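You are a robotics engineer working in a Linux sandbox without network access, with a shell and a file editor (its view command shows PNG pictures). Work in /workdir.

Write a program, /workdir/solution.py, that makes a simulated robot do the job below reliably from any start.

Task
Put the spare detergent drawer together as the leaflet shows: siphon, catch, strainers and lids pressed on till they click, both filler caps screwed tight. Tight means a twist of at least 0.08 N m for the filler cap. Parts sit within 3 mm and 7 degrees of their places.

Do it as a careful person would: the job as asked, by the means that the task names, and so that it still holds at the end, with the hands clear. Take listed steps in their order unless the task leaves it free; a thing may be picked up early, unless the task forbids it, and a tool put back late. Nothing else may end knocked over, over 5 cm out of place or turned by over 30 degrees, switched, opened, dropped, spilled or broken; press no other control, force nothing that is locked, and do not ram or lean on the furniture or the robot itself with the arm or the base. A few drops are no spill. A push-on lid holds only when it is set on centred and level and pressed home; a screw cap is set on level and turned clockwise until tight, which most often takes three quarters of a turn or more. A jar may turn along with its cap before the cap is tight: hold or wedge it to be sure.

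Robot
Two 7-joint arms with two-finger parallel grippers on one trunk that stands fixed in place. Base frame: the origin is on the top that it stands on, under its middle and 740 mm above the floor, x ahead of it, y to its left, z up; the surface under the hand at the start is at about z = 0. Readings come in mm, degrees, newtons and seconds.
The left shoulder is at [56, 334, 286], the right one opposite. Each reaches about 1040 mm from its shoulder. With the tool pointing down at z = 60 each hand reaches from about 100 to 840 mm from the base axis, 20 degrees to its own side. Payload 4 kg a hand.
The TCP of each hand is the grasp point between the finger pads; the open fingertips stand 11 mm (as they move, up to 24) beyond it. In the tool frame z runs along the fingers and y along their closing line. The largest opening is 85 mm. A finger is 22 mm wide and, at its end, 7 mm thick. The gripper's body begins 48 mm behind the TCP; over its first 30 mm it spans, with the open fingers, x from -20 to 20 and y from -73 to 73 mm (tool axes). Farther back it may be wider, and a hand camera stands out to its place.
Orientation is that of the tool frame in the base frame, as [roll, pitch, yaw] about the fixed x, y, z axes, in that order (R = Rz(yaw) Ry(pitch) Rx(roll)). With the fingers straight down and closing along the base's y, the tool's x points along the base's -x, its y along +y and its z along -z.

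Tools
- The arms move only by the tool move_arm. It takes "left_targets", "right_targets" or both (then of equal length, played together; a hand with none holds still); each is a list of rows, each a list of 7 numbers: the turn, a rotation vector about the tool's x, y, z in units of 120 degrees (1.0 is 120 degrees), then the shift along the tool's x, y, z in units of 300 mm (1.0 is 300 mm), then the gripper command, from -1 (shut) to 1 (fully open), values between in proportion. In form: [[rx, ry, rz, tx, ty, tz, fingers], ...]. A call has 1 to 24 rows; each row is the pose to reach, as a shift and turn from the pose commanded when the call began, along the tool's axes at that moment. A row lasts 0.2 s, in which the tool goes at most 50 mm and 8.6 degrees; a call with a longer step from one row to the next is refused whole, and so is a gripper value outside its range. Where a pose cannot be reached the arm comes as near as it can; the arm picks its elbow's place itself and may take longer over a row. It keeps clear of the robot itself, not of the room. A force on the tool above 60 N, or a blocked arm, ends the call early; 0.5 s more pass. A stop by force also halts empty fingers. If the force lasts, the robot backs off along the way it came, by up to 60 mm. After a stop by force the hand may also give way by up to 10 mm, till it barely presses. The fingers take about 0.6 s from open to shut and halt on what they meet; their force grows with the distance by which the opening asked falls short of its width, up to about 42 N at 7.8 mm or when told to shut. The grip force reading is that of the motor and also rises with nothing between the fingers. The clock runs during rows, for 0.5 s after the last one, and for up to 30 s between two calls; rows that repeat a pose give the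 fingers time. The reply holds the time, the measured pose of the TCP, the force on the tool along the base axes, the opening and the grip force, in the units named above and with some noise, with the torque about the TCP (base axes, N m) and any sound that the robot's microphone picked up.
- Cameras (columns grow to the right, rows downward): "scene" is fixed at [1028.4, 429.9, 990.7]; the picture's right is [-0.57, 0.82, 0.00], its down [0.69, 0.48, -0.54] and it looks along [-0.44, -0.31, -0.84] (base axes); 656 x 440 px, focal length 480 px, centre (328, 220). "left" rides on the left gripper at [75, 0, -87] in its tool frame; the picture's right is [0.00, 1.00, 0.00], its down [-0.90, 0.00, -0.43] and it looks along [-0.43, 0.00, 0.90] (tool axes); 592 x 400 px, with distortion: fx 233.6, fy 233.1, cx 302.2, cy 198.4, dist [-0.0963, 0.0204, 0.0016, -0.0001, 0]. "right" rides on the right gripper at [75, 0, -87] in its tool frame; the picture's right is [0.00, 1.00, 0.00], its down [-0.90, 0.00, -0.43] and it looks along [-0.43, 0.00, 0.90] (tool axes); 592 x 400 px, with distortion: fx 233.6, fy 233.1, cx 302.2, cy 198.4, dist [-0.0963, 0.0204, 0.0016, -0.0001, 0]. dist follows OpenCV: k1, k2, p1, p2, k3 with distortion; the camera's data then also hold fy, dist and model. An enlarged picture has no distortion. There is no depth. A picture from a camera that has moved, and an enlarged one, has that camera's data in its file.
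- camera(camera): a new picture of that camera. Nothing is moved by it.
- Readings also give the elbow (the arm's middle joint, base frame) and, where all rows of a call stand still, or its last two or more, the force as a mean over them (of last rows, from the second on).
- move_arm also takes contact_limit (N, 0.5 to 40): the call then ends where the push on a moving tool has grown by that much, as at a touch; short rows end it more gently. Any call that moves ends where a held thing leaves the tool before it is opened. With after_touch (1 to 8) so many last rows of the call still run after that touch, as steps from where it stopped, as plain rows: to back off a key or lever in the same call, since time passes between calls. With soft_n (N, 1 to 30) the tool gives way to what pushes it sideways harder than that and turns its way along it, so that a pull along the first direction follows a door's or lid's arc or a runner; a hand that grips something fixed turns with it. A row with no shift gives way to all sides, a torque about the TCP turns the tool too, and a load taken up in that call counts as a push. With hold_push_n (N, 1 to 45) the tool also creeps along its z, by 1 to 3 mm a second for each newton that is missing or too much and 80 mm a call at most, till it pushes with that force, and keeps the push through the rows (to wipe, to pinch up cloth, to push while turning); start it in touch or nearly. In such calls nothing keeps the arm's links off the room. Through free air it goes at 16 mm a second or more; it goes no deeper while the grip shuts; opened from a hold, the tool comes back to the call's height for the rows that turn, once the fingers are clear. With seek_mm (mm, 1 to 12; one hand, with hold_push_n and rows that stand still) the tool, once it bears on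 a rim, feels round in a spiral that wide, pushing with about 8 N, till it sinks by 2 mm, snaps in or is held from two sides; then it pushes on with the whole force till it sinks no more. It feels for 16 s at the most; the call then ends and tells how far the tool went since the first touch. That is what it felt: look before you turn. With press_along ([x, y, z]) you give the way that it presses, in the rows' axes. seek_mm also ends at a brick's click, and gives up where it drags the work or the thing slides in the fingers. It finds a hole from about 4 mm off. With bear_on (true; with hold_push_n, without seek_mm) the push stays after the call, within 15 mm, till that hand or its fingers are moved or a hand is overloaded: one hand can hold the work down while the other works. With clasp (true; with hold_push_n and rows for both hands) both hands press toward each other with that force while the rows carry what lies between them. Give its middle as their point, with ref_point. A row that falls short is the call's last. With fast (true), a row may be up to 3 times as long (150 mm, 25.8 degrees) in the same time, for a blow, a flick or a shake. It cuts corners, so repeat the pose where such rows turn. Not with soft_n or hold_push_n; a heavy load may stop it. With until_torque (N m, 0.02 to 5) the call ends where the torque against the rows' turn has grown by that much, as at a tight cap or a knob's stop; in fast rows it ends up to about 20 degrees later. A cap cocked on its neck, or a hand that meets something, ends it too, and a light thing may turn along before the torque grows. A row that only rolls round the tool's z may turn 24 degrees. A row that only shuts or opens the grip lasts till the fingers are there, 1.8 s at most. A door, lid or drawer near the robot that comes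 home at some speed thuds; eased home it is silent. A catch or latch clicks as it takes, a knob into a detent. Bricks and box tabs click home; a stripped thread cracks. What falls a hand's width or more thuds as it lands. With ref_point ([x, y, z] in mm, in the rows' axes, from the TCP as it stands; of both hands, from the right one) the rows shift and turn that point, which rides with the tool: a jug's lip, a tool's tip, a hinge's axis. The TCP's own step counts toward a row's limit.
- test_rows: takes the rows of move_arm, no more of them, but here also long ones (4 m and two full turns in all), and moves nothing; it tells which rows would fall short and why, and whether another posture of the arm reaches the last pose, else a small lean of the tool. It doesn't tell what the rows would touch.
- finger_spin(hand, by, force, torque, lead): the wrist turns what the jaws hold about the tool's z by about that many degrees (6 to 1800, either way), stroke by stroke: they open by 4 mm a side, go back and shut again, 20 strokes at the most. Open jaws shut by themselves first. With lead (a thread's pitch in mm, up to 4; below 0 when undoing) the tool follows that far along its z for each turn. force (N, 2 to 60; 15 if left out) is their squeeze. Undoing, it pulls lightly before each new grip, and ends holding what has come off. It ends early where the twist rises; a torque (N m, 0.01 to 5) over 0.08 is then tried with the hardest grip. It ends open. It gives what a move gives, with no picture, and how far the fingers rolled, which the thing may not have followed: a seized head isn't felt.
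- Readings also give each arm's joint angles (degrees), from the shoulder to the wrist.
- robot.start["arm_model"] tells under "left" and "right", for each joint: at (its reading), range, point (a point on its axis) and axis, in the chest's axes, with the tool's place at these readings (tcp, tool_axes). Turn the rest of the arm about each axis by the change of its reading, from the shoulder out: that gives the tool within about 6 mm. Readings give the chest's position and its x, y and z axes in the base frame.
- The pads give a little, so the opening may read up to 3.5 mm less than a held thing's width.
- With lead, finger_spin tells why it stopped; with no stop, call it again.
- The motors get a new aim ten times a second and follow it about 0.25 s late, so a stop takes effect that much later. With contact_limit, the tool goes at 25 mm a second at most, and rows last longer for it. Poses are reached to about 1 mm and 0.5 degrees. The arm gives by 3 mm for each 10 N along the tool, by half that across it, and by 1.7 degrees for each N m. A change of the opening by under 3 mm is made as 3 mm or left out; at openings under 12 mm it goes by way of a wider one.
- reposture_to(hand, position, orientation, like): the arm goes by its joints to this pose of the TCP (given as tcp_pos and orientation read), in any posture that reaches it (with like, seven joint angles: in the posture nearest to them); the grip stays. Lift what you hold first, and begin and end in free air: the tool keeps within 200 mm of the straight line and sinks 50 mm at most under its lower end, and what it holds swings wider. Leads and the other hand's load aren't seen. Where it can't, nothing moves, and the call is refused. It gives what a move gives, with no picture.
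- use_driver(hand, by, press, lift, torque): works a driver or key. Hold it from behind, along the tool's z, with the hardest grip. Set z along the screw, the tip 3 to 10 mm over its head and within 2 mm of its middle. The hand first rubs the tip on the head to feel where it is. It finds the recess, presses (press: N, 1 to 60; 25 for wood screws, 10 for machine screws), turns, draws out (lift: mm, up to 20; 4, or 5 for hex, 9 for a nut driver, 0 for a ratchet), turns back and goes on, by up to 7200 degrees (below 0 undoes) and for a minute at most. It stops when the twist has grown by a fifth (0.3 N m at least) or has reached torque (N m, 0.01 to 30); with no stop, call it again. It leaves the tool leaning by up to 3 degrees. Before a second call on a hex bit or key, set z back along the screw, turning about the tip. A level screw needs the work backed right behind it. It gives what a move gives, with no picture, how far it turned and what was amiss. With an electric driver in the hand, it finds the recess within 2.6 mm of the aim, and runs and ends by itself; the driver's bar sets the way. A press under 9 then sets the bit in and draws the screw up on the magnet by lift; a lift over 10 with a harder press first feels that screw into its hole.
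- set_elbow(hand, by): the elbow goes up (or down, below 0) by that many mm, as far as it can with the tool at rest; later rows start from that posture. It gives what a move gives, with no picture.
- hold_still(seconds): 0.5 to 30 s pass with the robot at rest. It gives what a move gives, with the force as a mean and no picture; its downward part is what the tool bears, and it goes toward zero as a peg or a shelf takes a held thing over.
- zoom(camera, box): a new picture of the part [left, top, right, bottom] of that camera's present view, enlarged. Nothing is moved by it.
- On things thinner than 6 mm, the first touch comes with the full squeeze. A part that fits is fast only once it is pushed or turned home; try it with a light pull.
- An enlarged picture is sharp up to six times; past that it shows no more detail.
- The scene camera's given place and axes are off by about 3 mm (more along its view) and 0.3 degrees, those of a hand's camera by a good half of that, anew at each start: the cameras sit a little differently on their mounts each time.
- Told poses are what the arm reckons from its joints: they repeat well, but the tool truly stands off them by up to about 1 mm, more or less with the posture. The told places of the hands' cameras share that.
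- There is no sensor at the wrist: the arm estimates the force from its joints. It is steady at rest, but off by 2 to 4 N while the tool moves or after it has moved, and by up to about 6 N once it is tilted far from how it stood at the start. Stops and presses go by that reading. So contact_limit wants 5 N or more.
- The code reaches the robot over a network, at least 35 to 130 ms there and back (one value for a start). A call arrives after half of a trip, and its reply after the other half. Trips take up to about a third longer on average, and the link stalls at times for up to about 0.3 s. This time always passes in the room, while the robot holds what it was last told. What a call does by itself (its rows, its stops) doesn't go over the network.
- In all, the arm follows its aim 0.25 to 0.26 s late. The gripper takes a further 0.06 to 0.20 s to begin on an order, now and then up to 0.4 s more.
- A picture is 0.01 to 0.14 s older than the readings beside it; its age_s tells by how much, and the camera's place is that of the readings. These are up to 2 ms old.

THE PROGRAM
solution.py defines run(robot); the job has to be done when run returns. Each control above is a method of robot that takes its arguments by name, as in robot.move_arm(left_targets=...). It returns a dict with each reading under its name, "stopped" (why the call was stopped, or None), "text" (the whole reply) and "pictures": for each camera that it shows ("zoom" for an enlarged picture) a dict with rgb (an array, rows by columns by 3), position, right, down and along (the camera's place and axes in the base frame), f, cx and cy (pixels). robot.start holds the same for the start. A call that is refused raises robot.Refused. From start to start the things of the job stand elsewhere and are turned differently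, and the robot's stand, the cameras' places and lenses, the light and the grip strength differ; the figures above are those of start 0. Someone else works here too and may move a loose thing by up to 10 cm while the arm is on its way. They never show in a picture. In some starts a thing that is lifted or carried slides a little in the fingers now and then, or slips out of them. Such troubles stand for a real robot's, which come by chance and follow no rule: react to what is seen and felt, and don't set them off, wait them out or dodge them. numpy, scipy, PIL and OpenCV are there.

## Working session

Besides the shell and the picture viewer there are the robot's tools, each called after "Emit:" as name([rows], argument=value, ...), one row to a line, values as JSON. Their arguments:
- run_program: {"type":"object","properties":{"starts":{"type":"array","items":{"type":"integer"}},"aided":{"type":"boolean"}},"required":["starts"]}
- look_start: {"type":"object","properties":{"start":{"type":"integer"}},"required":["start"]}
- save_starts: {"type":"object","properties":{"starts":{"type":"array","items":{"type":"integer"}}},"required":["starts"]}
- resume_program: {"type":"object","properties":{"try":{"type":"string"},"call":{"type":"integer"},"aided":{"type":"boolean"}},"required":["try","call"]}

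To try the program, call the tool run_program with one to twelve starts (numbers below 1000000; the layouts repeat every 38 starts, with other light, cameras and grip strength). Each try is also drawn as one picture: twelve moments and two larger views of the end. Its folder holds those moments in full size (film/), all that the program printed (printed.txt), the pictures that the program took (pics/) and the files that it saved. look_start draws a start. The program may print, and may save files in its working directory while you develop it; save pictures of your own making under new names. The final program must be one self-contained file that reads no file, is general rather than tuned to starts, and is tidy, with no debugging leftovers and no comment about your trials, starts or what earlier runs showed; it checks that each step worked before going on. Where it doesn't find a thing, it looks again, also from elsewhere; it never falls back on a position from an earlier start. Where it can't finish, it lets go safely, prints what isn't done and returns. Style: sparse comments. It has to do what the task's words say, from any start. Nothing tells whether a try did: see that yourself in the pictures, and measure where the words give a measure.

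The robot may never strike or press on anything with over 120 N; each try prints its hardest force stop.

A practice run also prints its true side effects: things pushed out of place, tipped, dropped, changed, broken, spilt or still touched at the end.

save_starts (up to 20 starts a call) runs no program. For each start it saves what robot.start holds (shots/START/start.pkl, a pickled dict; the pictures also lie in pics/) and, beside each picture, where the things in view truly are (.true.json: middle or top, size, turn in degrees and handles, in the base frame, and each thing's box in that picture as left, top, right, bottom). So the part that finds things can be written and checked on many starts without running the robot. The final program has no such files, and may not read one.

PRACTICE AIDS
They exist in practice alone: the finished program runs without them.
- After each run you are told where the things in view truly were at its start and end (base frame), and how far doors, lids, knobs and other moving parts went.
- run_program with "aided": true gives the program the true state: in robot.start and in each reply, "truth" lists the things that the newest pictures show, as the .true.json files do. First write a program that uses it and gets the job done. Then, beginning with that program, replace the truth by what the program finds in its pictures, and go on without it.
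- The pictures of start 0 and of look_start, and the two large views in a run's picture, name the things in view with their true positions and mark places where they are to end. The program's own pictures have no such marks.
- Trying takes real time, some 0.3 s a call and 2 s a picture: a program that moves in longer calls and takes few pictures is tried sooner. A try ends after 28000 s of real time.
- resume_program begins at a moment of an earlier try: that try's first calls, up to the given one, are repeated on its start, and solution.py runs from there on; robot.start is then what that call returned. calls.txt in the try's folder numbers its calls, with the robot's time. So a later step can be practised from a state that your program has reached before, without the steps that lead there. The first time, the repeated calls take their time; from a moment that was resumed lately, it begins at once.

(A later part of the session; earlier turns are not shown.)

```bash
cd /workdir && cat dev/e20.py; cat > dev/e26.py <<'E'
# stress: small parts are put in awkward places and have to be picked up again
_rng=np.random.default_rng(); _T0=[0]; _LIM=420
def _limit(f):
    def g(self,*a):
        if _T[0]-_T0[0]>_LIM: raise TimeoutError('time')
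        return f(self,*a)
    return g
Job.take=_limit(Job.take); Job.search=_limit(Job.search); Job.drag=_limit(Job.drag)
def _to(job,p,poses):
    """bring p to the first feasible of some poses"""
    for T in poses:
        if Planner(job.room,p).carry(T): break
    else: raise Trouble('no setup')
    for _ in range(5):
        leg=Planner(job.room,p).carry(T)
        if not leg: raise Trouble('no setup')
        if not p.carried: job.take(p,leg)
        else: return job.set_down(p,leg)
    raise Trouble('no setup')
def _slid(job,p,T,d,target,gap):
    """pose T moved along d until the gap to some boxes is reached"""
    Ts=shifted(np.tile(T,(500,1,1)),np.arange(500)[:,None]*.5*d); g=p.shape.boxes.at(Ts).gap(target,60.)
    k=np.flatnonzero(g<gap); return Ts[k[0]] if len(k) and k[0] else None
def hem(job,p):
    others=[o for o in job.parts if not o.kind.is_small and o.known]; w=np.array([3 if 'front' in o.name else 2 if 'tank' in o.name else .5 for o in others])
    o=others[_rng.choice(len(others),p=w/w.sum())]; poses=[]
    for _ in range(150):
        axis=np.degrees(np.arctan2(p.T[1,2],p.T[0,2])) if abs(p.T[2,2])<.5 else _rng.uniform(0,360)
        b=axis+_rng.choice([90,-90])+_rng.normal(0,15); d=turn(Z,b)@X
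        T=pose(turn(Z,b+(90 if 'front' in o.name else 0)+_rng.choice([0,180])),p.middle*(1,1,0)-120*d+_rng.normal(0,20)*np.cross(Z,d))@o.kind.rests[0]
        T=_slid(job,o,T,d,p.shape.boxes.at(p.T),1.5)
        if T is not None and o.shape.boxes.at(T).gap(job.room.obstacles(o,p))[0]>6 and Delaunay(np.array(job.room.table)).find_simplex(T[:2,3])>=0: poses.append(T)
    _to(job,o,poses[:8]); o.gripped=None; return o.name
def _shove(job,p,d,dist):
    at=p.middle*(1,1,0)-d*(p.shape.boxes.at(p.T).beyond(-d[None])[0,0]+p.middle@d+15)+4*Z; b=np.degrees(np.arctan2(d[1],d[0]))
    tools=[pose(turn(Z,b+yaw)@turn(Y,180+lean),at+(lean!=0)*3*Z)@pose(p=-fingertip(0)*Z) for yaw in (0,180) for lean in (0,25 if yaw==0 else -25)]
    G=Grasps((inverse(p.T)@t,0,0.) for t in tools); sym=p.kind.symmetries; p.kind.symmetries=sym[:1]
    o=min((Offers(job.room,h,p,p.T,G,.1) for h in job.hands),key=lambda o:o.cost.min()); p.kind.symmetries=sym
    if not feasible([o]): raise Trouble('no setup')
    h,i=o.hand,o.cost.argmin(); t=tools[i]
    job.travel(h,shifted(t,o.rise[i]*Z),o.q[i],t); h.grip(0); h.approach(t); h.feel(shifted(t,(dist+4)*d),2.5,stay=4,contact_limit=8); h.feel(shifted(h.aim,-8*d),4); job.rise(h)
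def wall(job,p):
    w=job.tray if _rng.random()<.65 else job.leaflet; W=w.shape.boxes.at(w.T); poses=[]
    for _ in range(200):
        k=_rng.integers(4) if w is job.tray else 1; d=w.T[:3,:3]@turn(Z,90*k)@X; b=np.degrees(np.arctan2(d[1],d[0]))
        rest=p.kind.rests[1 if 'flap' in p.name else 0]; a=np.degrees(np.arctan2(rest[1,2],rest[0,2]))
        T=pose(turn(Z,b-a+(_rng.choice([90,-90]) if p.kind.turns>4 else _rng.uniform(0,360))),w.T[:3,3]*(1,1,0)-230*d+_rng.uniform(-1,1)*(70 if w is job.tray else 170)*np.cross(Z,d))@rest
        T=_slid(job,p,T,d,W,32)
        if T is not None and p.shape.boxes.at(shifted(np.array([T,T,T]),np.array([0,-30,30])[:,None]*d)).gap(job.room.obstacles(p,w)+job.room.fixtures if w is job.tray else sum([t.shape.boxes.at(t.T) for t in job.things if t.known and t is not p],job.room.fixtures)).min()>14: poses.append((T,d))
    T,d=next(((T,d) for T,d in poses[:10] if Planner(job.room,p).carry(T)),(None,None))
    if T is None: raise Trouble('no setup')
    _to(job,p,[T]); _shove(job,p,d,32); return w.name
def far(job,p):
    poses=[]
    for _ in range(40):
        b=_rng.uniform(-18,-6); spot=job.hands[0].arm.shoulder*(1,1,0)+turn(Z,b)@X*_rng.uniform(880,940)
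        T=pose(turn(Z,_rng.uniform(0,360)),spot)@p.kind.rests[1 if 'flap' in p.name else 0]
        if Planner.has_room(types.SimpleNamespace(part=p,room=job.room),T,25): poses.append(T)
    job.room.widen(np.array([[1000.,120,0]]),120); _to(job,p,poses); keep=Job.easier_place
    Job.easier_place=lambda s,p,pl:np.r_[unit((p.middle-job.hands[0].arm.shoulder)*(1,1,0))*(14 if p.kind.turns>4 and 'fill' not in p.name else 35),0,0,.6]
    try:
        for _ in range(5):
            if not p.known or not Planner(job.room,p).can_take(): break
            job.drag(p,None)
    finally: Job.easier_place=keep
    return ''
def run(robot):
    job=Job(robot); res=''
    try:
        job.survey(); small=[p for p in job.parts if p.kind.is_small]; _rng.shuffle(small)
        for p in small[:5]:
            _T0[0]=_T[0]; way=far if job.tray.middle[0]>580 else hem if _rng.random()<.4 else wall
            if way is hem and 'flap' in p.name: way=wall
            try:
                if not p.known: continue
                log('SETUP',way.__name__,p.name); what=way(job,p)
            except (Trouble,TimeoutError) as e:
                log('NOSETUP',e); job.withdraw(); res+='s'; continue
            _T0[0]=_T[0]; p.forget(); p.gripped=None; p.looks=0; log('EPISODE',way.__name__,p.name,what)
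            try:
                job.persist(p,job.toward_seat,lambda:p.carried); log('GOT',p.name,'in %.0f'%(_T[0]-_T0[0])); res+='+'; _T0[0]=_T[0]
                job.persist(p,job.toward_table,lambda:p.known and not p.carried)
            except (Trouble,TimeoutError) as e:
                t=truth_near(p,p.middle if p.known else p.last_seen); res+='F'; _T0[0]=_T[0]
                log('FAIL',p.name,e,'TRUE',t and (t['centre'],t['tilt'],t['foot_top_z'])); job.withdraw()
    except Exception: log(traceback.format_exc()[-900:]); print('CRASH')
    pickle.dump(_ALL,open('truth.pkl','wb')); log('cpu',time.process_time()); print(res)
E
python3 dev/build.py dev/spy.py dev/e20.py dev/e26.py; cat dev/fuzz.py | head -60; grep -n "def grab\|touch" dev/fake.py | head -20
```

```text
# normal run with the truth logged (aided); ends after the part LAST
_sg=Spy.__getattr__; _ALL={}
def sg(self,name):
    f=_sg(self,name)
    def g(**k):
        r=f(**k)
        if r.get('truth') and name=='zoom': _ALL[_CALLS[0]]=r['truth']
        return r
    return g
Spy.__getattr__=sg
def truth_near(p,at):
    key=p.name.split(' of ')[0].replace(' lid',' tank lid')
    for n in sorted(_ALL)[::-1][:30]:
        c=[t for t in _ALL[n] if t['name']==key and np.linalg.norm(np.array(t['centre'])-at)<(400 if ' of ' not in p.name else 120)]
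        if c: return min(c,key=lambda t:np.linalg.norm(np.array(t['centre'])-at))
_take=Job.take
def take(self,p,leg):
    if p.tumbled:
        t=truth_near(p,p.middle); log('  LIES',p.name[:12],p.middle,'tilt %.0f'%np.degrees(np.arccos(np.clip(p.T[2,2],-1,1))),'TRUE',t and (t['centre'],t['tilt'],t['foot_top_z']))
    return _take(self,p,leg)
Job.take=take

LAST=None; _MAXT=1e9
_rec=Job.recover
def recover(self,p):
    if _T[0]>_MAXT: raise KeyError('time')
    return _rec(self,p)
Job.recover=recover
# planning fuzz on the stand-in: python3 dev/fuzz.py SEED [v]
import sys,collections,traceback
__name__='fuzz'
exec(open('/workdir/dev/fake.py').read())
seed=int(sys.argv[1]); np.random.seed(seed); rng=np.random.default_rng(seed)
R=Fake(int(rng.integers(76)),[(f'slip{n}',1) for n in rng.integers(1,40,2)]+[(f'move{n}',1) for n in rng.integers(1,13,1)])
for t in R.parts:
    if rng.uniform()<.5: t.put(twisted(t.T,np.r_[rng.normal(0,15,2),0,0,0,rng.uniform(-3.2,3.2)],t.middle)); R.free(t)
os.makedirs(f'/tmp/fz{seed%8}',exist_ok=True); os.chdir(f'/tmp/fz{seed%8}')
if 'v' in sys.argv: exec(open('/workdir/dev/spy.py').read()); log=lambda *a:print(round(R.t),*a); _dump=dump
exec(open('/workdir/dev/fast.py').read())
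def roam(self,centre,radius,heights,n):
    spots=table_grid(40)+10*Z; spots=spots[np.min([np.linalg.norm(spots-h.arm.shoulder,axis=1) for h in self.hands],0)<1050]
    for _ in range(n):
        w=1/(1+(np.linalg.norm(spots-centre-np.r_[rng.normal(0,radius*.6,2),0],axis=1)/150)**4)
        hand,T,q=self.lookout(spots,w,heights)
        with contextlib.suppress(Trouble): self.travel(hand,T,q)
def survey(self): _survey(self); roam(self,self.tray.middle,450,(330,440),int(rng.integers(1,5)))
def search(self,wanted,centre,radius,heights,views): roam(self,centre,radius,heights,int(rng.integers(1,3))); _search(self,wanted)
Job.survey=survey; Job.search=search
C=collections.Counter(); _r=Job.recover
def recover(self,p):
    e=sys.exc_info()[1]
    if 'slipped' not in str(e): C[p.name.split(' of ')[0]+': '+str(e)[:48]]+=1
    return _r(self,p)
Job.recover=recover
import io
out=io.StringIO()
with contextlib.redirect_stdout(sys.stdout if 'v' in sys.argv else out): run(R)
L=out.getvalue().split('\n'); bad=[p.name for p in R.parts if not p.fast]
print(seed,'FAIL' if bad else 'ok',round(R.t),[l for l in L if 'Stopped' in l],dict(C),list({l.strip().rsplit(' ',1)[0] for l in L if 'BUMP' in l or 'DROP' in l}))
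```

```bash
cd /workdir && ls && wc -l src/*.py solution.py && cat dev/e9.py && cat dev/e26.py && cat dev/e20.py && cat dev/spy.py
```

```text
dev
ep
ex
fastall
lay.py
lg
meas.py
mont.py
ortho.py
pics
rs
runs
shots
solution.py
src
start0
sum
t1.py
t10.py
t11.py
t12.py
t13.py
t14.py
t15.py
t16.py
t17.py
t18.py
t19.py
t2.py
t20.py
t21.py
t22.py
t23.py
t24.py
t25.py
t26.py
t27.py
t28.py
t29.py
t3.py
t30.py
t31.py
t32.py
t33.py
t34.py
t35.py
t36.py
t4.py
t5.py
t6.py
t7.py
t8.py
t9.py
tr
trb
v
   241 src/a_geometry.py
   332 src/b_parts.py
   188 src/c_vision.py
    87 src/d_arm.py
   156 src/e_hand.py
   387 src/f_plan.py
   135 src/g_search.py
   396 src/h_sight.py
   514 src/i_job.py
  2645 solution.py
  5081 total
def _guard(name):
    f=getattr(Job,name)
    def g(self,*a):
        try: return f(self,*a)
        except Trouble: raise
        except Exception: log(traceback.format_exc()[-1200:]); print('CRASH'); raise
    setattr(Job,name,g)
for _n in('survey','assemble','withdraw'): _guard(_n)
_run=run
def run(robot):
    _run(robot); log('cpu',time.process_time())
# stress: small parts are put in awkward places and have to be picked up again
_rng=np.random.default_rng(); _T0=[0]; _LIM=420
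def _limit(f):
    def g(self,*a):
        if _T[0]-_T0[0]>_LIM: raise TimeoutError('time')
        return f(self,*a)
    return g
Job.take=_limit(Job.take); Job.search=_limit(Job.search); Job.drag=_limit(Job.drag)
def _to(job,p,poses):
    """bring p to the first feasible of some poses"""
    for T in poses:
        if Planner(job.room,p).carry(T): break
    else: raise Trouble('no setup')
    for _ in range(5):
        leg=Planner(job.room,p).carry(T)
        if not leg: raise Trouble('no setup')
        if not p.carried: job.take(p,leg)
        else: return job.set_down(p,leg)
    raise Trouble('no setup')
def _slid(job,p,T,d,target,gap):
    """pose T moved along d until the gap to some boxes is reached"""
    Ts=shifted(np.tile(T,(500,1,1)),np.arange(500)[:,None]*.5*d); g=p.shape.boxes.at(Ts).gap(target,60.)
    k=np.flatnonzero(g<gap); return Ts[k[0]] if len(k) and k[0] else None
def hem(job,p):
    others=[o for o in job.parts if not o.kind.is_small and o.known]; w=np.array([3 if 'front' in o.name else 2 if 'tank' in o.name else .5 for o in others])
    o=others[_rng.choice(len(others),p=w/w.sum())]; poses=[]
    for _ in range(150):
        axis=np.degrees(np.arctan2(p.T[1,2],p.T[0,2])) if abs(p.T[2,2])<.5 else _rng.uniform(0,360)
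        b=axis+_rng.choice([90,-90])+_rng.normal(0,15); d=turn(Z,b)@X
        T=pose(turn(Z,b+(90 if 'front' in o.name else 0)+_rng.choice([0,180])),p.middle*(1,1,0)-120*d+_rng.normal(0,20)*np.cross(Z,d))@o.kind.rests[0]
        T=_slid(job,o,T,d,p.shape.boxes.at(p.T),1.5)
        if T is not None and o.shape.boxes.at(T).gap(job.room.obstacles(o,p))[0]>6 and Delaunay(np.array(job.room.table)).find_simplex(T[:2,3])>=0: poses.append(T)
    _to(job,o,poses[:8]); o.gripped=None; return o.name
def _shove(job,p,d,dist):
    at=p.middle*(1,1,0)-d*(p.shape.boxes.at(p.T).beyond(-d[None])[0,0]+p.middle@d+15)+4*Z; b=np.degrees(np.arctan2(d[1],d[0]))
    tools=[pose(turn(Z,b+yaw)@turn(Y,180+lean),at+(lean!=0)*3*Z)@pose(p=-fingertip(0)*Z) for yaw in (0,180) for lean in (0,25 if yaw==0 else -25)]
    G=Grasps((inverse(p.T)@t,0,0.) for t in tools); sym=p.kind.symmetries; p.kind.symmetries=sym[:1]
    o=min((Offers(job.room,h,p,p.T,G,.1) for h in job.hands),key=lambda o:o.cost.min()); p.kind.symmetries=sym
    if not feasible([o]): raise Trouble('no setup')
    h,i=o.hand,o.cost.argmin(); t=tools[i]
    job.travel(h,shifted(t,o.rise[i]*Z),o.q[i],t); h.grip(0); h.approach(t); h.feel(shifted(t,(dist+4)*d),2.5,stay=4,contact_limit=8); h.feel(shifted(h.aim,-8*d),4); job.rise(h)
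def wall(job,p):
    w=job.tray if _rng.random()<.65 else job.leaflet; W=w.shape.boxes.at(w.T); poses=[]
    for _ in range(200):
        k=_rng.integers(4) if w is job.tray else 1; d=w.T[:3,:3]@turn(Z,90*k)@X; b=np.degrees(np.arctan2(d[1],d[0]))
        rest=p.kind.rests[1 if 'flap' in p.name else 0]; a=np.degrees(np.arctan2(rest[1,2],rest[0,2]))
        T=pose(turn(Z,b-a+(_rng.choice([90,-90]) if p.kind.turns>4 else _rng.uniform(0,360))),w.T[:3,3]*(1,1,0)-230*d+_rng.uniform(-1,1)*(70 if w is job.tray else 170)*np.cross(Z,d))@rest
        T=_slid(job,p,T,d,W,32)
        if T is not None and p.shape.boxes.at(shifted(np.array([T,T,T]),np.array([0,-30,30])[:,None]*d)).gap(job.room.obstacles(p,w)+job.room.fixtures if w is job.tray else sum([t.shape.boxes.at(t.T) for t in job.things if t.known and t is not p],job.room.fixtures)).min()>14: poses.append((T,d))
    T,d=next(((T,d) for T,d in poses[:10] if Planner(job.room,p).carry(T)),(None,None))
    if T is None: raise Trouble('no setup')
    _to(job,p,[T]); _shove(job,p,d,32); return w.name
def far(job,p):
    poses=[]
    for _ in range(40):
        b=_rng.uniform(-18,-6); spot=job.hands[0].arm.shoulder*(1,1,0)+turn(Z,b)@X*_rng.uniform(880,940)
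        T=pose(turn(Z,_rng.uniform(0,360)),spot)@p.kind.rests[1 if 'flap' in p.name else 0]
        if Planner.has_room(types.SimpleNamespace(part=p,room=job.room),T,25): poses.append(T)
    job.room.widen(np.array([[1000.,120,0]]),120); _to(job,p,poses); keep=Job.easier_place
    Job.easier_place=lambda s,p,pl:np.r_[unit((p.middle-job.hands[0].arm.shoulder)*(1,1,0))*(14 if p.kind.turns>4 and 'fill' not in p.name else 35),0,0,.6]
    try:
        for _ in range(5):
            if not p.known or not Planner(job.room,p).can_take(): break
            job.drag(p,None)
    finally: Job.easier_place=keep
    return ''
def run(robot):
    job=Job(robot); res=''
    try:
        job.survey(); small=[p for p in job.parts if p.kind.is_small]; _rng.shuffle(small)
        for p in small[:5]:
            _T0[0]=_T[0]; way=far if job.tray.middle[0]>580 else hem if _rng.random()<.4 else wall
            if way is hem and 'flap' in p.name: way=wall
            try:
                if not p.known: continue
                log('SETUP',way.__name__,p.name); what=way(job,p)
            except (Trouble,TimeoutError) as e:
                log('NOSETUP',e); job.withdraw(); res+='s'; continue
            _T0[0]=_T[0]; p.forget(); p.gripped=None; p.looks=0; log('EPISODE',way.__name__,p.name,what)
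            try:
                job.persist(p,job.toward_seat,lambda:p.carried); log('GOT',p.name,'in %.0f'%(_T[0]-_T0[0])); res+='+'; _T0[0]=_T[0]
                job.persist(p,job.toward_table,lambda:p.known and not p.carried)
            except (Trouble,TimeoutError) as e:
                t=truth_near(p,p.middle if p.known else p.last_seen); res+='F'; _T0[0]=_T[0]
                log('FAIL',p.name,e,'TRUE',t and (t['centre'],t['tilt'],t['foot_top_z'])); job.withdraw()
    except Exception: log(traceback.format_exc()[-900:]); print('CRASH')
    pickle.dump(_ALL,open('truth.pkl','wb')); log('cpu',time.process_time()); print(res)
# normal run with the truth logged (aided); ends after the part LAST
_sg=Spy.__getattr__; _ALL={}
def sg(self,name):
    f=_sg(self,name)
    def g(**k):
        r=f(**k)
        if r.get('truth') and name=='zoom': _ALL[_CALLS[0]]=r['truth']
        return r
    return g
Spy.__getattr__=sg
def truth_near(p,at):
    key=p.name.split(' of ')[0].replace(' lid',' tank lid')
    for n in sorted(_ALL)[::-1][:30]:
        c=[t for t in _ALL[n] if t['name']==key and np.linalg.norm(np.array(t['centre'])-at)<(400 if ' of ' not in p.name else 120)]
        if c: return min(c,key=lambda t:np.linalg.norm(np.array(t['centre'])-at))
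_take=Job.take
def take(self,p,leg):
    if p.tumbled:
        t=truth_near(p,p.middle); log('  LIES',p.name[:12],p.middle,'tilt %.0f'%np.degrees(np.arccos(np.clip(p.T[2,2],-1,1))),'TRUE',t and (t['centre'],t['tilt'],t['foot_top_z']))
    return _take(self,p,leg)
Job.take=take

LAST=None; _MAXT=1e9
_rec=Job.recover
def recover(self,p):
    if _T[0]>_MAXT: raise KeyError('time')
    return _rec(self,p)
Job.recover=recover
import time,pickle,os,traceback,sys,base64
np.set_printoptions(precision=1,suppress=True,linewidth=200)
_LOG=open('log.txt','w'); _N=[0]; _T=[0.]; _TRUTH={}; _CALLS=[0]; _VERB=[0]
def log(*a): print(f'{_T[0]:6.1f}',*a,file=_LOG,flush=True)
def _draw(view,items,others=()):
    im=(255*(np.clip(view.rgb,0,255)/255)**.7).astype(np.uint8)[:,:,::-1].copy()
    for shape,T in items:
        at,al,out,ln,rim=shape.edges_from(apply(inverse(T),view.eye)); at=apply(T,at)
        if not len(at): continue
        s=view.sees(at,others); px=view.project(at[s])
        for (u,v),r in zip(px,rim[s]): cv2.circle(im,(int(u*16),int(v*16)),12,(0,0,255) if r else (0,255,255),-1,cv2.LINE_AA,4)
    return im
_fit=fit
def fit(shape,start,views,prior,tint=None,others=(),*a,**k):
    F=_fit(shape,start,views,prior,tint,others,*a,**k)
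    fr=sys._getframe(1); th=fr.f_locals.get('thing'); up=fr.f_back if fr.f_code.co_name=='measure' else fr
    while up.f_code.co_name.startswith('<'): up=up.f_back
    who=up.f_code.co_name
    if who in _QUIET: return F
    _N[0]+=1; d=apply(F.T,shape.middle)-apply(start,shape.middle)
    log(f'   fit{_N[0]} {who} {th.name[:14] if th else ""} s={F.score:.2f} n={F.seen:.2f} d={d} r={Rotation.from_matrix(F.T[:3,:3]@start[:3,:3].T).as_rotvec(degrees=True)}'.replace('  ',' ').replace('[ ','['))
    cv2.imwrite(f'fit{_N[0]:03d}.jpg',np.hstack([_draw(v,[(shape,F.T)],others)[:399] for v in views[:2]]))
    return F
_QUIET=("identify","calibrate","locate","reconsider","remeasure")
_ident=Sight.identify
def identify(self,thing,views,start,*a,**k):
    F=_ident(self,thing,views,start,*a,**k)
    if sys._getframe(1).f_code.co_name=='take':
        _N[0]+=1; log(f'   fit{_N[0]} low s={F.score:.2f} w={F.worth:.2f} d={apply(F.T,thing.shape.middle)-thing.middle}'); cv2.imwrite(f'fit{_N[0]:03d}.jpg',_draw(views[0],[(thing.shape,F.T)]))
    return F
Sight.identify=identify
_scan=Sight.scan
def scan(self,hand,whole,things,*a):
    old={t:(t.T,t.trust,t.middle) for t in things if t.known}; _scan(self,hand,whole,things,*a)
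    log('   scan',hand.name,*[t.name[:11]+(':LOST' if not t.known else f':{t.trust:.2f}' if t not in old else f':{t.trust-old[t][1]:+.2f} d={t.middle-old[t][2]} a={angle_between(old[t][0]@t.kind.symmetries,t.T).min():.0f}') for t in things if t.known or t in old])
Sight.scan=scan
_KEYS={'stopped','text','time','chest position','chest axes','stops so far','pictures','truth'}
class Spy:
    def __init__(self,robot): self._r=robot; self.start=robot.start; self.Refused=robot.Refused
    def __getattr__(self,name):
        f=getattr(self._r,name)
        def g(**k):
            try: r=f(**k)
            except self.Refused as e: log('  REFUSED',name,str(e)[:200]); raise
            _CALLS[0]+=1; _T[0]=r.get('time',_T[0])
            extra={a:b for a,b in r.items() if a not in _KEYS and not a.startswith(('left','right','stopped'))}
            if name not in('zoom','camera') and (r['stopped'] and 'by as much as was asked' not in r['stopped'] or extra): log(f'  #{_CALLS[0]}',name,str(r['stopped'] or '')[:110].replace('the force on the tool changed by as much as was asked','TOUCH').split('; the comm')[0],extra or '')
            for t in r.get('truth',[]): _TRUTH.setdefault(t['name'],{})[0]=t
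            return r
        return g
_init=Job.__init__
def _ji(self,robot): _init(self,Spy(robot))
Job.__init__=_ji
_call=Hand.call
def call(self,tool,aim=None,**k):
    r=_call(self,tool,aim,**k)
    opt={a:b for a,b in k.items() if a in('contact_limit','hold_push_n','seek_mm','until_torque','by','torque','soft_n')}
    if opt and (self.load or 'hold_push_n' in opt):
        log(f'  #{_CALLS[0]}',*[f'{a[:4]}={b}' for a,b in opt.items()],'off',self.load.offset if self.load else self.T[:3,3],'F',self.force,'M',r[self.name+'_moment'],'o',self.opening)
    return r
Hand.call=call
def _all(job): return [job.leaflet]+job.things+list(job.hands)
def dump(job):
    A=_all(job)
    def enc(v):
        return ('@',A.index(v)) if isinstance(v,(Thing,Hand)) else ('B',v.poses,v.half,np.array(v.margin)) if isinstance(v,Boxes) else [enc(x) for x in v] if isinstance(v,list) else v
    skip=('glimpses','seat','entry','play','berth','kind','shape','robot','arm','lens','hands','things','parts','room','fixtures','mast')
    st=[{k:enc(v) for k,v in vars(o).items() if k not in skip} for o in A+[job.room,job]]
    s={k:v for k,v in job.robot.start.items() if k not in('pictures','truth')}
    s['pictures']={c:{k:(v.shape if k=='rgb' else v) for k,v in p.items()} for c,p in job.robot.start['pictures'].items()}
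    pickle.dump((st,s,_CALLS[0]),open(f'state{_CALLS[0]:04d}.pkl','wb'))
def restore(robot,blob):
    st,s,_CALLS[0]=pickle.loads(base64.b64decode(blob))
    for p in s['pictures'].values(): p['rgb']=np.zeros(p['rgb'],np.uint8)
    robot.start=s; job=Job(robot); A=_all(job)
    def dec(v):
        if isinstance(v,tuple) and len(v) and isinstance(v[0],str): return A[v[1]] if v[0]=='@' else Boxes(*v[1:]) if v[0]=='B' else v
        return [dec(x) for x in v] if isinstance(v,list) else v
    for o,d in zip(A+[job.room,job],st): vars(o).update({k:dec(v) for k,v in d.items() if k not in('seat','entry','play')})
    return job
def _wrap(name,save):
    f=getattr(Job,name)
    def g(self,*a,**k):
        if save: dump(self)
        log(f'#{_CALLS[0]}',name,*[x.name for x in a if hasattr(x,'name')],*[f'cost {x.cost:.0f} {x.take.hand.name}' for x in a if isinstance(x,Leg)]); return f(self,*a,**k)
    setattr(Job,name,g)
for _n in('is_tight','take','pour','get_out','put_aside','drag','hand_over','set_down','insert','make_way','slide_drawer','withdraw','press','press_on_top','screw','search','recover','survey','inspect'):
    if hasattr(Job,_n): _wrap(_n,_n not in('make_way','is_tight','press','press_on_top','screw'))
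_ti=Trouble.__init__
def _tr(self,*a): log('  TROUBLE',*a); Exception.__init__(self,*a)
Trouble.__init__=_tr
```

```bash
cd /workdir && cat >> dev/e9.py <<'EOF'
def _timed(f):
    def g(self,*a,**k):
        if _T[0]>2600: print('ABORT'); raise SystemExit
        return f(self,*a,**k)
    return g
Job.search=_timed(Job.search); Job.take=_timed(Job.take)
_run2=run
def run(robot):
    try: _run2(robot)
    except SystemExit: pass
EOF
cp -r src /tmp/src_064; python3 dev/build.py dev/spy.py dev/e20.py dev/e26.py; cat src/i_job.py
```

```text
# ---------------------------------------------------------------- the job

class Job(Sight):
    def close_on(self, hand, part, width, sure=Z):
        """Grip a part whose place is known best along the tool's direction sure."""
        hand.grip(0)
        if not width - 4 < hand.opening < width + 2.5:
            closed = hand.opening
            hand.grip(max(closed, width) + 2 * PLAY)
            raise Trouble(f'the fingers closed to {closed:.0f} mm on the {part.name}')
        part.put(part.T, hand)
        hand.load, hand.held_width = part, hand.opening
        part.gripped, part.sure, part.trust, part.mishaps = part.local, unit(sure * (1, 0, 1)), 1.0, 0

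    def let_go(self, hand, base=None):
        part, hand.load = hand.load, None
        if part.base is hand:
            part.put(part.T, base)
        hand.grip(hand.opening + 2 * PLAY)

    def free_height(self, hand, tool, top):
        """How far above a tool pose the hand and its load are still well clear of everything."""
        heights = np.arange(0, top, 3.0)
        boxes = hand.boxes().at(raised(np.tile(tool, (len(heights), 1, 1)), heights))
        near = (boxes.gap(self.room.obstacles()) < 6) | (lowest(boxes) < 10)
        return heights[near].max(initial=0) + 3

    def take(self, part, leg):
        """Pick a part up; if it lies otherwise than planned for, only note how it lies."""
        take, i = leg.take, leg.index
        hand, width, rise = take.hand, take.grasps.widths[i], take.rise[i]
        planned = part.T @ take.turn[i]

        def lying():
            turns = part.T @ part.kind.symmetries
            return turns[angle_between(turns, planned).argmin()]

        def tool(height=0.0):
            return raised(lying() @ take.grasps.poses[i], height)

        self.travel(hand, tool(rise), take.q[i], tool())
        hand.grip(width + 2 * PLAY)
        for again in (False, True):  # twice if the looks from above and from close by disagree
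            if part.base is None and part is not self.tray:
                self.scan(hand, hand.look(), [part])
            if not part.known or not hand.is_at(tool(rise), 10):
                return
            hand.move(tool(rise))
            height = self.free_height(hand, tool(), rise)
            hand.approach(tool(height))
            found = self.identify(part, [hand.look(around(part.shape, part.T, 12))], part.T, 0.6)
            if found.worth < 0.15 and found.score < self.SHARP:
                raise Trouble(f'the {part.name} is no longer where it was')
            stayed = np.linalg.norm(apply(found.T, part.shape.middle) - part.middle) < 2.5
            if again or stayed and (part.kind.is_small or found.worth > 0.75 * part.worth):
                break
            hand.move(tool(rise))
        part.put(found.T)
        if not hand.is_at(tool(height), 15):
            return self.rise(hand)
        hand.approach(tool(height))
        if gripper_boxes(width).at(tool()).gap(self.room.obstacles(part))[0] < -0.5:
            hand.grip(width + 2 * LEAST_PLAY)
        part.glimpses = []
        hand.move(tool(), contact_limit=12)
        self.close_on(hand, part, width, hand.T[2, :3])
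        self.rise(hand)
        self.check_load(hand)

    def in_the_way(self, part):
        """A loose part that stands close to another one and is easy to take, if there is any."""
        for other in self.parts:
            if other is not part and other.known and other.base is None and other.gripped is None:
                boxes = other.shape.boxes.at(other.T)
                close = boxes.gap(part.shape.boxes.at(part.T), 60.0)[0] < 10 + 0.6 * boxes.beyond(Z[None])[0, 0]
                if close and not Planner(self.room, other).is_cramped():
                    return other
        return None

    def easier_place(self, part, planner):
        """The twist that takes a part that is hemmed in or far off to where a hand can take it, or else that way."""
        obstacles, choices, random = self.room.obstacles(part), [], np.random.default_rng(planner.failures)
        now, rolls = part.shape.boxes.at(part.T).gap(obstacles)[0], part.kind.turns > 4 and abs(part.T[2, 2]) < 0.5
        for bearing, by, swing in itertools.product(range(0, 360, 20), (14, 28, 50), range(-40, 41, 20)):
            twist = np.r_[by * turn(Z, bearing) @ X, np.radians(swing) * Z]
            poses = np.array([twisted(part.T, share * twist, part.middle) for share in (0.3, 0.65, 1)])
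            way = part.shape.boxes.at(poses)
            gaps = np.minimum(way.gap(obstacles, 30.0), self.room.wall_gap(way))
            far = min(np.linalg.norm(part.middle + twist[:3] - hand.arm.shoulder) for hand in self.hands)
            rolls_off = rolls and np.linalg.norm(np.cross(twist[:3], part.T[:3, 2])) > 15
            if gaps.min() > min(now, 0) - 1 and not rolls_off:
                whim = random.uniform(0, 3 * planner.failures)
                choices.append((0.1 * by + 0.1 * abs(swing) - gaps[-1] + 0.5 * max(far - 850, 0) + whim, twist))
        if not choices:
            raise Trouble(f'the {part.name} is wedged in')
        twists = [twist for _, twist in sorted(choices, key=lambda choice: choice[0])]
        good = (twist for twist in twists[:50:2] if planner.can_take(twisted(part.T, twist, part.middle)))
        return next(good, twists[0])

    def drag(self, part, planner):
        """Drag a part that neither hand can take, with the shut fingertips on top of it."""
        middle, T, twist = part.middle, part.T, self.easier_place(part, planner)
        top = middle + (part.shape.boxes.at(T).beyond(Z[None])[0, 0] - middle[2]) * Z
        tools = [pose(turn(Z, yaw) @ turn(Y, 180 + lean), top + 4 * Z) @ pose(p=(7 * np.sign(lean), 0, -fingertip(0)))
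                 for yaw in range(0, 360, 20) for lean in (0, -25, 25, -45, 45, 58)]
        touches = Grasps((inverse(T) @ tool, 0, 0.0) for tool in tools)
        offers = [Offers(self.room, hand, part, T, touches, 0.1) for hand in self.hands]
        offer = min(offers, key=lambda offer: offer.cost.min())
        if not feasible([offer]):
            part.forget()
            raise Trouble(f'neither hand can get at the {part.name}')
        hand, i = offer.hand, offer.cost.argmin()
        tool = T @ offer.turn[i] @ touches.poses[i]

        def has_moved(slack):
            self.scan(hand, hand.look(), [part])
            return not part.known or np.abs(part.middle - middle).max() > slack or abs(part.T[2, 2] - T[2, 2]) > 0.15

        self.travel(hand, shifted(tool, offer.rise[i] * Z), offer.q[i], tool)
        hand.grip(0)
        part.tumbled = True
        if not has_moved(4):
            part.glimpses = []
            hand.approach(shifted(tool, 8 * Z))
            hand.feel(shifted(tool, (middle[2] - top[2] - 8) * Z), 2, contact_limit=6)
            hand.feel(twisted(hand.aim, twist, middle), 4, hold_push_n=8, press_along=(-hand.T[2, :3]).tolist())
            self.rise(hand)
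            if not has_moved(2):
                raise Trouble(f'the {part.name} does not budge')

    def hand_over(self, part, meeting):
        first, second = part.base, part.base.other

        def tool(distance):
            return part.T @ meeting.grasp @ pose(p=-distance * Z)

        self.travel(first, meeting.giving, meeting.first)
        self.check_load(first)
        self.travel(second, tool(70), meeting.second)
        second.grip(meeting.width + 2 * PLAY)
        start = second.aim
        try:
            for distance in (70, 28):
                if distance < 70:
                    second.approach(tool(distance))
                views = [second.look(around(part.shape, part.T, 8))]
                found = self.measure(part, views, spread(1.2, 0.7))
                if found.score < 0.35:
                    raise Trouble(f'the {second.name} hand does not see the {part.name}')
                self.note_hold(part, found, views)
            second.move(tool(0), contact_limit=10)
            self.close_on(second, part, meeting.width)
        except Trouble:
            second.feel(start, 20)
            raise
        self.let_go(first)
        first.move(first.aim @ pose(p=-70 * Z), 20)
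        self.check_load(second)

    def set_down(self, part, leg):
        hand, give = part.base, leg.give

        def tool(height=0.0):
            return raised(leg.target @ give.turn[0] @ inverse(part.local), height)

        self.travel(hand, tool(give.rise[0]), give.q[0], tool())
        hand.approach(tool(self.free_height(hand, tool(), give.rise[0]) + 10))
        hand.feel(tool(-4), 3, contact_limit=6)
        self.let_go(hand)
        part.put(leg.target)
        self.rise(hand)

    def feel_in(self, hand, part, tool):
        """Dip the part at likely spots round its reckoned seat until it gets past the rim."""
        seat, ahead = part.home[:3, :3], hand.T[:3, 0] * (1, 1, 0)
        random = np.random.default_rng(0)
        guesses = random.normal(size=(900, 2)) * 0.7 + random.normal(size=(900, 1)) * 0.8 * (unit(ahead) @ seat)[:2]
        guesses = np.r_[[[0, 0]], guesses[:700], np.clip(2.2 * guesses[700:], -4.5, 4.5)]
        chances = np.ones(len(guesses))
        nearness = np.exp(-(((guesses[:, None] - guesses) / part.play) ** 2).sum(-1) / 2)
        for height in (part.offset[2], part.entry + 2.5) if part.berth else ():
            hand.move(shifted(tool(height), -part.berth * seat[:, 1]), 6, contact_limit=18)
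        for attempt in range(20):
            spot = seat[:, :2] @ guesses[(nearness @ chances).argmax() if attempt else 0]
            hand.move(shifted(tool(part.entry + 2.5), spot), 6, **({} if attempt else {'contact_limit': 18}))
            hand.feel(shifted(tool(part.entry - 4), spot), 1.2, contact_limit=6)
            if part.offset[2] < part.entry - (2 if part.joint == 'screw' else 3):
                return
            chances *= 1 - 0.95 * np.exp(-(((guesses - part.offset[:2]) / part.play) ** 4).sum(-1))
        raise Trouble(f'the {part.name} does not go into its place')

    def press(self, hand, clicks):
        """Push harder and harder until there is a click, making up for the arm's giving way sideways."""
        start, rest = hand.T[:3, 3], hand.force
        inward = (hand.arm.shoulder - start) * (1, 1, 0) / 750
        aside, per_newton = np.zeros(3), 0.2 * inward * (inward @ inward)
        for force in (12, 20, 28, 36, 45):
            if hand.clicks > clicks:
                break
            hand.push(force, aside=force * per_newton - aside)
            aside = force * per_newton
            per_newton = (aside + ((hand.force - rest) / 6 + start - hand.T[:3, 3]) * (1, 1, 0)) / force
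        if hand.clicks <= clicks:
            hand.feel(shifted(hand.aim, -2.5 * Z), 0.5, 3)
        hand.push(8, 4, aside=-0.75 * aside)
        return hand.clicks > clicks

    def press_on_top(self, hand, part, clicks):
        """Press a part that stands in its seat with the shut fingertips."""
        top = apply(part.home, part.shape.high * Z)
        self.rise(hand, top[2] + 20)
        hand.grip(0)
        tip = apply(hand.T, (-9 * np.clip(4 * hand.T[2, 0], -1, 1), 0, fingertip(0)))
        over = shifted(hand.T, top - tip)
        hand.approach(shifted(over, 10 * Z))
        hand.feel(shifted(over, -4 * Z), 2, contact_limit=6)
        return self.press(hand, clicks)

    def has_popped(self):
        """Whether a joint has been heard to pop open and not to click again."""
        return sum(hand.clicks for hand in self.hands) < sum(part.fast and part.joint == 'click' for part in self.parts)

    def is_tight(self, hand, cap):
        """Grip the cap, pin the drawer to the table through it and feel whether the cap resists turning."""
        hand.grip(0)
        if abs(hand.opening - hand.held_width) > 3:
            hand.grip(hand.held_width + 2 * PLAY)
            cap.forget()
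            raise Trouble(f'the {cap.name} has come off its neck')
        hand.push(15, 5)
        start = hand.moment[2]
        for _ in range(6):
            hand.push(15, 3, 2)
            if hand.moment[2] - start > 0.35:
                break
        tight = hand.moment[2] - start > 0.35
        hand.push(1, 4)
        hand.grip(hand.held_width + 2 * PLAY)
        return tight

    def centre_on(self, hand, cap):
        """Set the open fingers upright round the cap, their tips just above the lid."""
        hand.grip(hand.held_width + 2 * PLAY)
        self.check_drawer(hand, cap)
        upright = aligned(hand.T[:3, 2], -Z) @ hand.T[:3, :3]
        hand.feel(pose(upright, cap.home[:3, 3] + (fingertip(hand.held_width) + 2.5) * Z), 4, contact_limit=8)

    def press_lid(self, hand, cap):
        """Press a lid home again, with a fingertip on either side of its cap."""
        hand.grip(hand.held_width + PLAY)
        hand.feel(shifted(hand.aim, -10 * Z), 2, contact_limit=6)
        self.press(hand, hand.clicks)
        hand.feel(shifted(hand.aim, 5 * Z))
        self.centre_on(hand, cap)

    def screw(self, hand, cap):
        self.let_go(hand, cap.parent)
        self.centre_on(hand, cap)
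        for _ in range(10):
            reply = hand.call('finger_spin', hand=hand.name, by=180, torque=0.06, lead=3)
            self.centre_on(hand, cap)
            tight = reply['stopped'] and self.is_tight(hand, cap)
            if self.has_popped():
                self.press_lid(hand, cap)
            if tight:
                return
        raise Trouble(f'the {cap.name} does not get tight')

    def insert(self, part, give):
        """Put a held part in its place; if things stand otherwise than planned for, only note how."""
        hand, rise = part.base, give.rise[0]

        def tool(height=0.0):
            return shifted(part.home @ give.turn[0], height * Z) @ inverse(part.local)

        if part.joint == 'screw':
            sweep = hand.boxes().at(tool() @ part.kind.symmetries[::2]).flat()
            if sweep.gap(self.room.other_arm(hand, 20))[0] < 0:
                self.make_way(hand.other, sweep)
        self.travel(hand, tool(rise), give.q[0], tool())
        for close in (False, True):
            if close:
                hand.move(tool(rise))
                hand.approach(tool(self.free_height(hand, tool(), rise)))
            before = tool()
            self.check_load(hand)
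            self.check_drawer(hand, part)
            if np.linalg.norm((tool() - before)[:3, 3]) > 12 or angle_between(tool(), before) > 8:
                return self.rise(hand)
        clicks = hand.clicks
        self.feel_in(hand, part, tool)
        hand.feel(shifted(hand.aim, -(part.offset[2] + 1) * Z), 4, contact_limit=8)
        if part.joint == 'screw':
            self.screw(hand, part)
        elif part.joint == 'click':
            self.press(hand, clicks)
            self.let_go(hand, part.parent)
            part.put(part.home, part.parent)
            if hand.clicks <= clicks and not self.press_on_top(hand, part, clicks):
                raise Trouble(f'the {part.name} does not click')
        else:
            if part.offset[2] > 2:
                hand.push(12)
                hand.push(1, 5)
            if part.offset[2] > 3.5:
                raise Trouble(f'the {part.name} sticks on its way in')
            self.let_go(hand, part.parent)
        part.put(part.home, part.parent)
        part.fast, part.tumbled = True, False
        self.rise(hand, 130)
        if part.joint == 'click' and self.has_popped():
            self.press_on_top(hand, part, hand.clicks)
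            self.rise(hand, 130)
        self.check_drawer(hand, part)
        if part.joint == 'loose':
            views = [hand.look(around(part.shape, part.T, 10))]
            if self.measure(part, views, spread((0.7, 0.7, 2), 1)).score < 0.2:
                part.forget()
                raise Trouble(f'the {part.name} has not stayed in its place')

    def better_place(self, waiting, failures):
        """A pose near the drawer's own at which the hands can reach the seats of some parts."""
        tray, now = self.tray, self.tray.T
        built, drawer = self.built()
        seats = apply(inverse(now), [apply(part.home, part.shape.middle) for part in waiting])
        shoulders = np.array([hand.arm.shoulder for hand in self.hands])
        obstacles, choices = self.room.obstacles(*built), []
        for bearing, by, swing in itertools.product(range(0, 360, 20), (20, 40, 65, 90), range(-27, 28, 9)):
            twist = np.r_[by * turn(Z, bearing) @ X, np.radians(swing) * Z]
            way = np.array([twisted(now, share * twist, now[:3, 3]) for share in (0.35, 0.7, 1)])
            radii = np.linalg.norm((apply(way[-1], seats)[:, None] - shoulders)[..., :2], axis=-1)
            room = np.minimum(radii - 245, 715 - radii).max(1).min()
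            if drawer.boxes.at(way).gap(obstacles).min() > 2:
                choices.append((0.15 * by + 0.2 * abs(swing) - min(room, 13), way[-1]))
        for _, T in sorted(choices, key=lambda choice: choice[0])[:40]:
            tray.put(T)
            good = all(Planner(self.room, part, failures).can_seat(8) for part in waiting)
            tray.put(now)
            if good:
                return T
        raise Trouble(f'the place of the {waiting[0].name} is out of reach')

    def slide_drawer(self, failures):
        """Slide the drawer a little by its flap, away from the arm that it stands too close to."""
        flap = self.parts[0]
        target = self.better_place([part for part in self.parts if not part.fast], failures)
        take = min(Planner(self.room, flap).at_rest(flap.T), key=lambda offer: offer.cost.min())
        hand, i = take.hand, take.cost.argmin()
        if not flap.fast or not np.isfinite(take.cost[i]):
            raise Trouble('the drawer cannot be slid')

        def tool(height=0.0):
            return shifted(flap.T @ take.turn[i] @ take.grasps.poses[i], height * Z)

        self.travel(hand, tool(take.rise[i]), take.q[i], tool())
        hand.grip(take.grasps.widths[i] + 2 * PLAY)
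        self.check_drawer(hand, flap)
        hand.move(tool(take.rise[i]))
        hand.move(tool(), contact_limit=12)
        hand.grip(0)
        self.tray.put(target)
        hand.feel(tool(), 3, contact_limit=20)
        hand.grip(take.grasps.widths[i] + 2 * PLAY)
        self.rise(hand, 130)
        self.check_drawer(hand, flap)

    def vessels_near(self, point):
        """The tanks and the tray that a small part may have fallen into from a point, the likeliest first."""
        vessels = [t for t in self.things if t.kind.is_vessel and (t.fast or t is self.tray) and t.distance(point) < 60]
        return sorted(vessels, key=lambda t: t.distance(point) + 20 * (t is self.tray))

    def recover(self, part):
        """After a step has gone wrong: see who still holds what, and get the hands clear."""
        part.mishaps += 1
        if part.gripped is not None and not part.known:
            part.gripped, part.looks, part.hideouts = None, 0, self.vessels_near(part.last_seen)
        if part.tumbled and part.base is None and part.mishaps % 4 == 0:
            part.forget()
        for hand in self.hands:
            with contextlib.suppress(Trouble):
                if hand.load:
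                    hand.feel(hand.aim, stay=3)
            with contextlib.suppress(Trouble):
                self.rise(hand)

    def find_again(self, part, failures=0):
        part.tumbled = True
        centre, radius = (self.tray.middle, 450) if part.last_seen is None else (part.last_seen, 130)
        self.search([part], centre * (1, 1, 0), radius + 50 * failures, (200, 330), [])

    def persist(self, part, step, done):
        """Repeat a step with a part until something is done, in other ways where it fails."""
        failures = 0
        for count in range(40):
            if done():
                return
            try:
                if not part.known and part.looks > 15 and part.hideouts and part.is_pourable:
                    self.get_out(part, part.hideouts[0])
                    continue
                if not part.known:
                    self.find_again(part, failures)
                step(part, Planner(self.room, part, failures + count // 8))
            except Trouble:
                failures += 1
                if failures > 12 or part.looks > 90:
                    raise
                self.recover(part)
        raise Trouble(f'the {part.name} does not get to its place')

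    def follow(self, part, leg):
        if not part.carried:
            self.take(part, leg)
        elif leg.meeting:
            self.hand_over(part, leg.meeting)
        elif leg.target is not None:
            self.set_down(part, leg)
        else:
            self.insert(part, leg.give)

    def toward_seat(self, part, planner):
        if not part.carried and not planner.can_seat():
            self.slide_drawer(planner.failures)
        elif planner.is_cramped() and not self.vessel_round(part, part.T) and (other := self.in_the_way(part)):
            self.put_aside(other)
        elif planner.can_take():
            self.follow(part, planner.next_leg(part.carried and part.mishaps > 1))
        elif part.is_pourable and (vessel := self.vessel_round(part, part.T)):
            self.get_out(part, vessel)
        else:
            self.drag(part, planner)

    def toward_table(self, part, planner):
        if planner.can_take():
            self.follow(part, planner.next_leg(by_table=True))
        else:
            self.drag(part, planner)

    def put_aside(self, part):
        part.fast, part.gripped = False, None
        self.persist(part, self.toward_table, lambda: part.gripped is not None and part.known and not part.carried)

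    def get_out(self, part, vessel):
        """Get a part out of a tank or the tray that it has fallen into."""
        for thing in self.parts:
            if thing.base is vessel and thing.joint == 'loose':
                self.put_aside(thing)
        seated, stood = vessel.fast, vessel.T

        def empty(_, planner):
            self.pour(vessel, *planner.pouring(stood))

        def put_back(_, planner):
            leg = planner.failures < 2 and planner.has_room(stood, 0) and planner.carry(stood)
            self.set_down(vessel, leg or planner.next_leg(by_table=True))

        part.forget()
        part.looks, part.hideouts = 0, [other for other in part.hideouts if other is not vessel]
        vessel.fast, vessel.content = False, part
        with contextlib.suppress(Trouble):
            self.persist(vessel, empty, lambda: vessel.content is None)
            if not seated:
                self.find_again(part)
        if not seated:
            self.persist(vessel, put_back, lambda: not vessel.carried)

    def pour(self, vessel, leg, tools, spot):
        if not vessel.carried:
            return self.take(vessel, leg)
        hand = vessel.base
        self.travel(hand, tools[0], leg.give.q[0], tools[-1])
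        for tool in tools[1:]:
            hand.approach(tool)
        for height in (15, 0, 15, 0, 15, 0):
            hand.move(shifted(tools[-1], height * Z))
        hand.move(shifted(tools[-1], 30 * Z), 3)
        vessel.content.last_seen, vessel.content = spot, None
        self.rise(hand)

    def next_part(self):
        return next((part for part in self.parts if not part.fast), None)

    def assemble(self):
        """Bring the parts to their places in the leaflet's order, also those that had to come out again."""
        for _ in range(3 * len(self.parts)):
            if part := self.next_part():
                self.persist(part, self.toward_seat, lambda: self.next_part() is not part)

    def withdraw(self):
        """Set down what is still held and get the hands clear."""
        for hand in self.hands:
            with contextlib.suppress(Trouble):
                leg = hand.load and Planner(self.room, hand.load).next_leg(by_table=True)
                if leg and leg.target is not None:
                    self.set_down(hand.load, leg)
            with contextlib.suppress(Trouble):
                if hand.load:
                    hand.feel(shifted(hand.aim, -lowest(hand.boxes().at(hand.T))[0] * Z), contact_limit=6)
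                    self.let_go(hand)
                self.rise(hand, 180)


def run(robot):
    job = Job(robot)
    try:
        job.survey()
        job.assemble()
    except Exception as trouble:
        print(f'Stopped: {trouble}.')
    job.withdraw()
    undone = [part.name for part in job.parts if not part.fast] + ['a joint that popped open'] * job.has_popped()
    print('Not done: ' + ', '.join(undone) + '.' if undone else 'The drawer is put together.')
```

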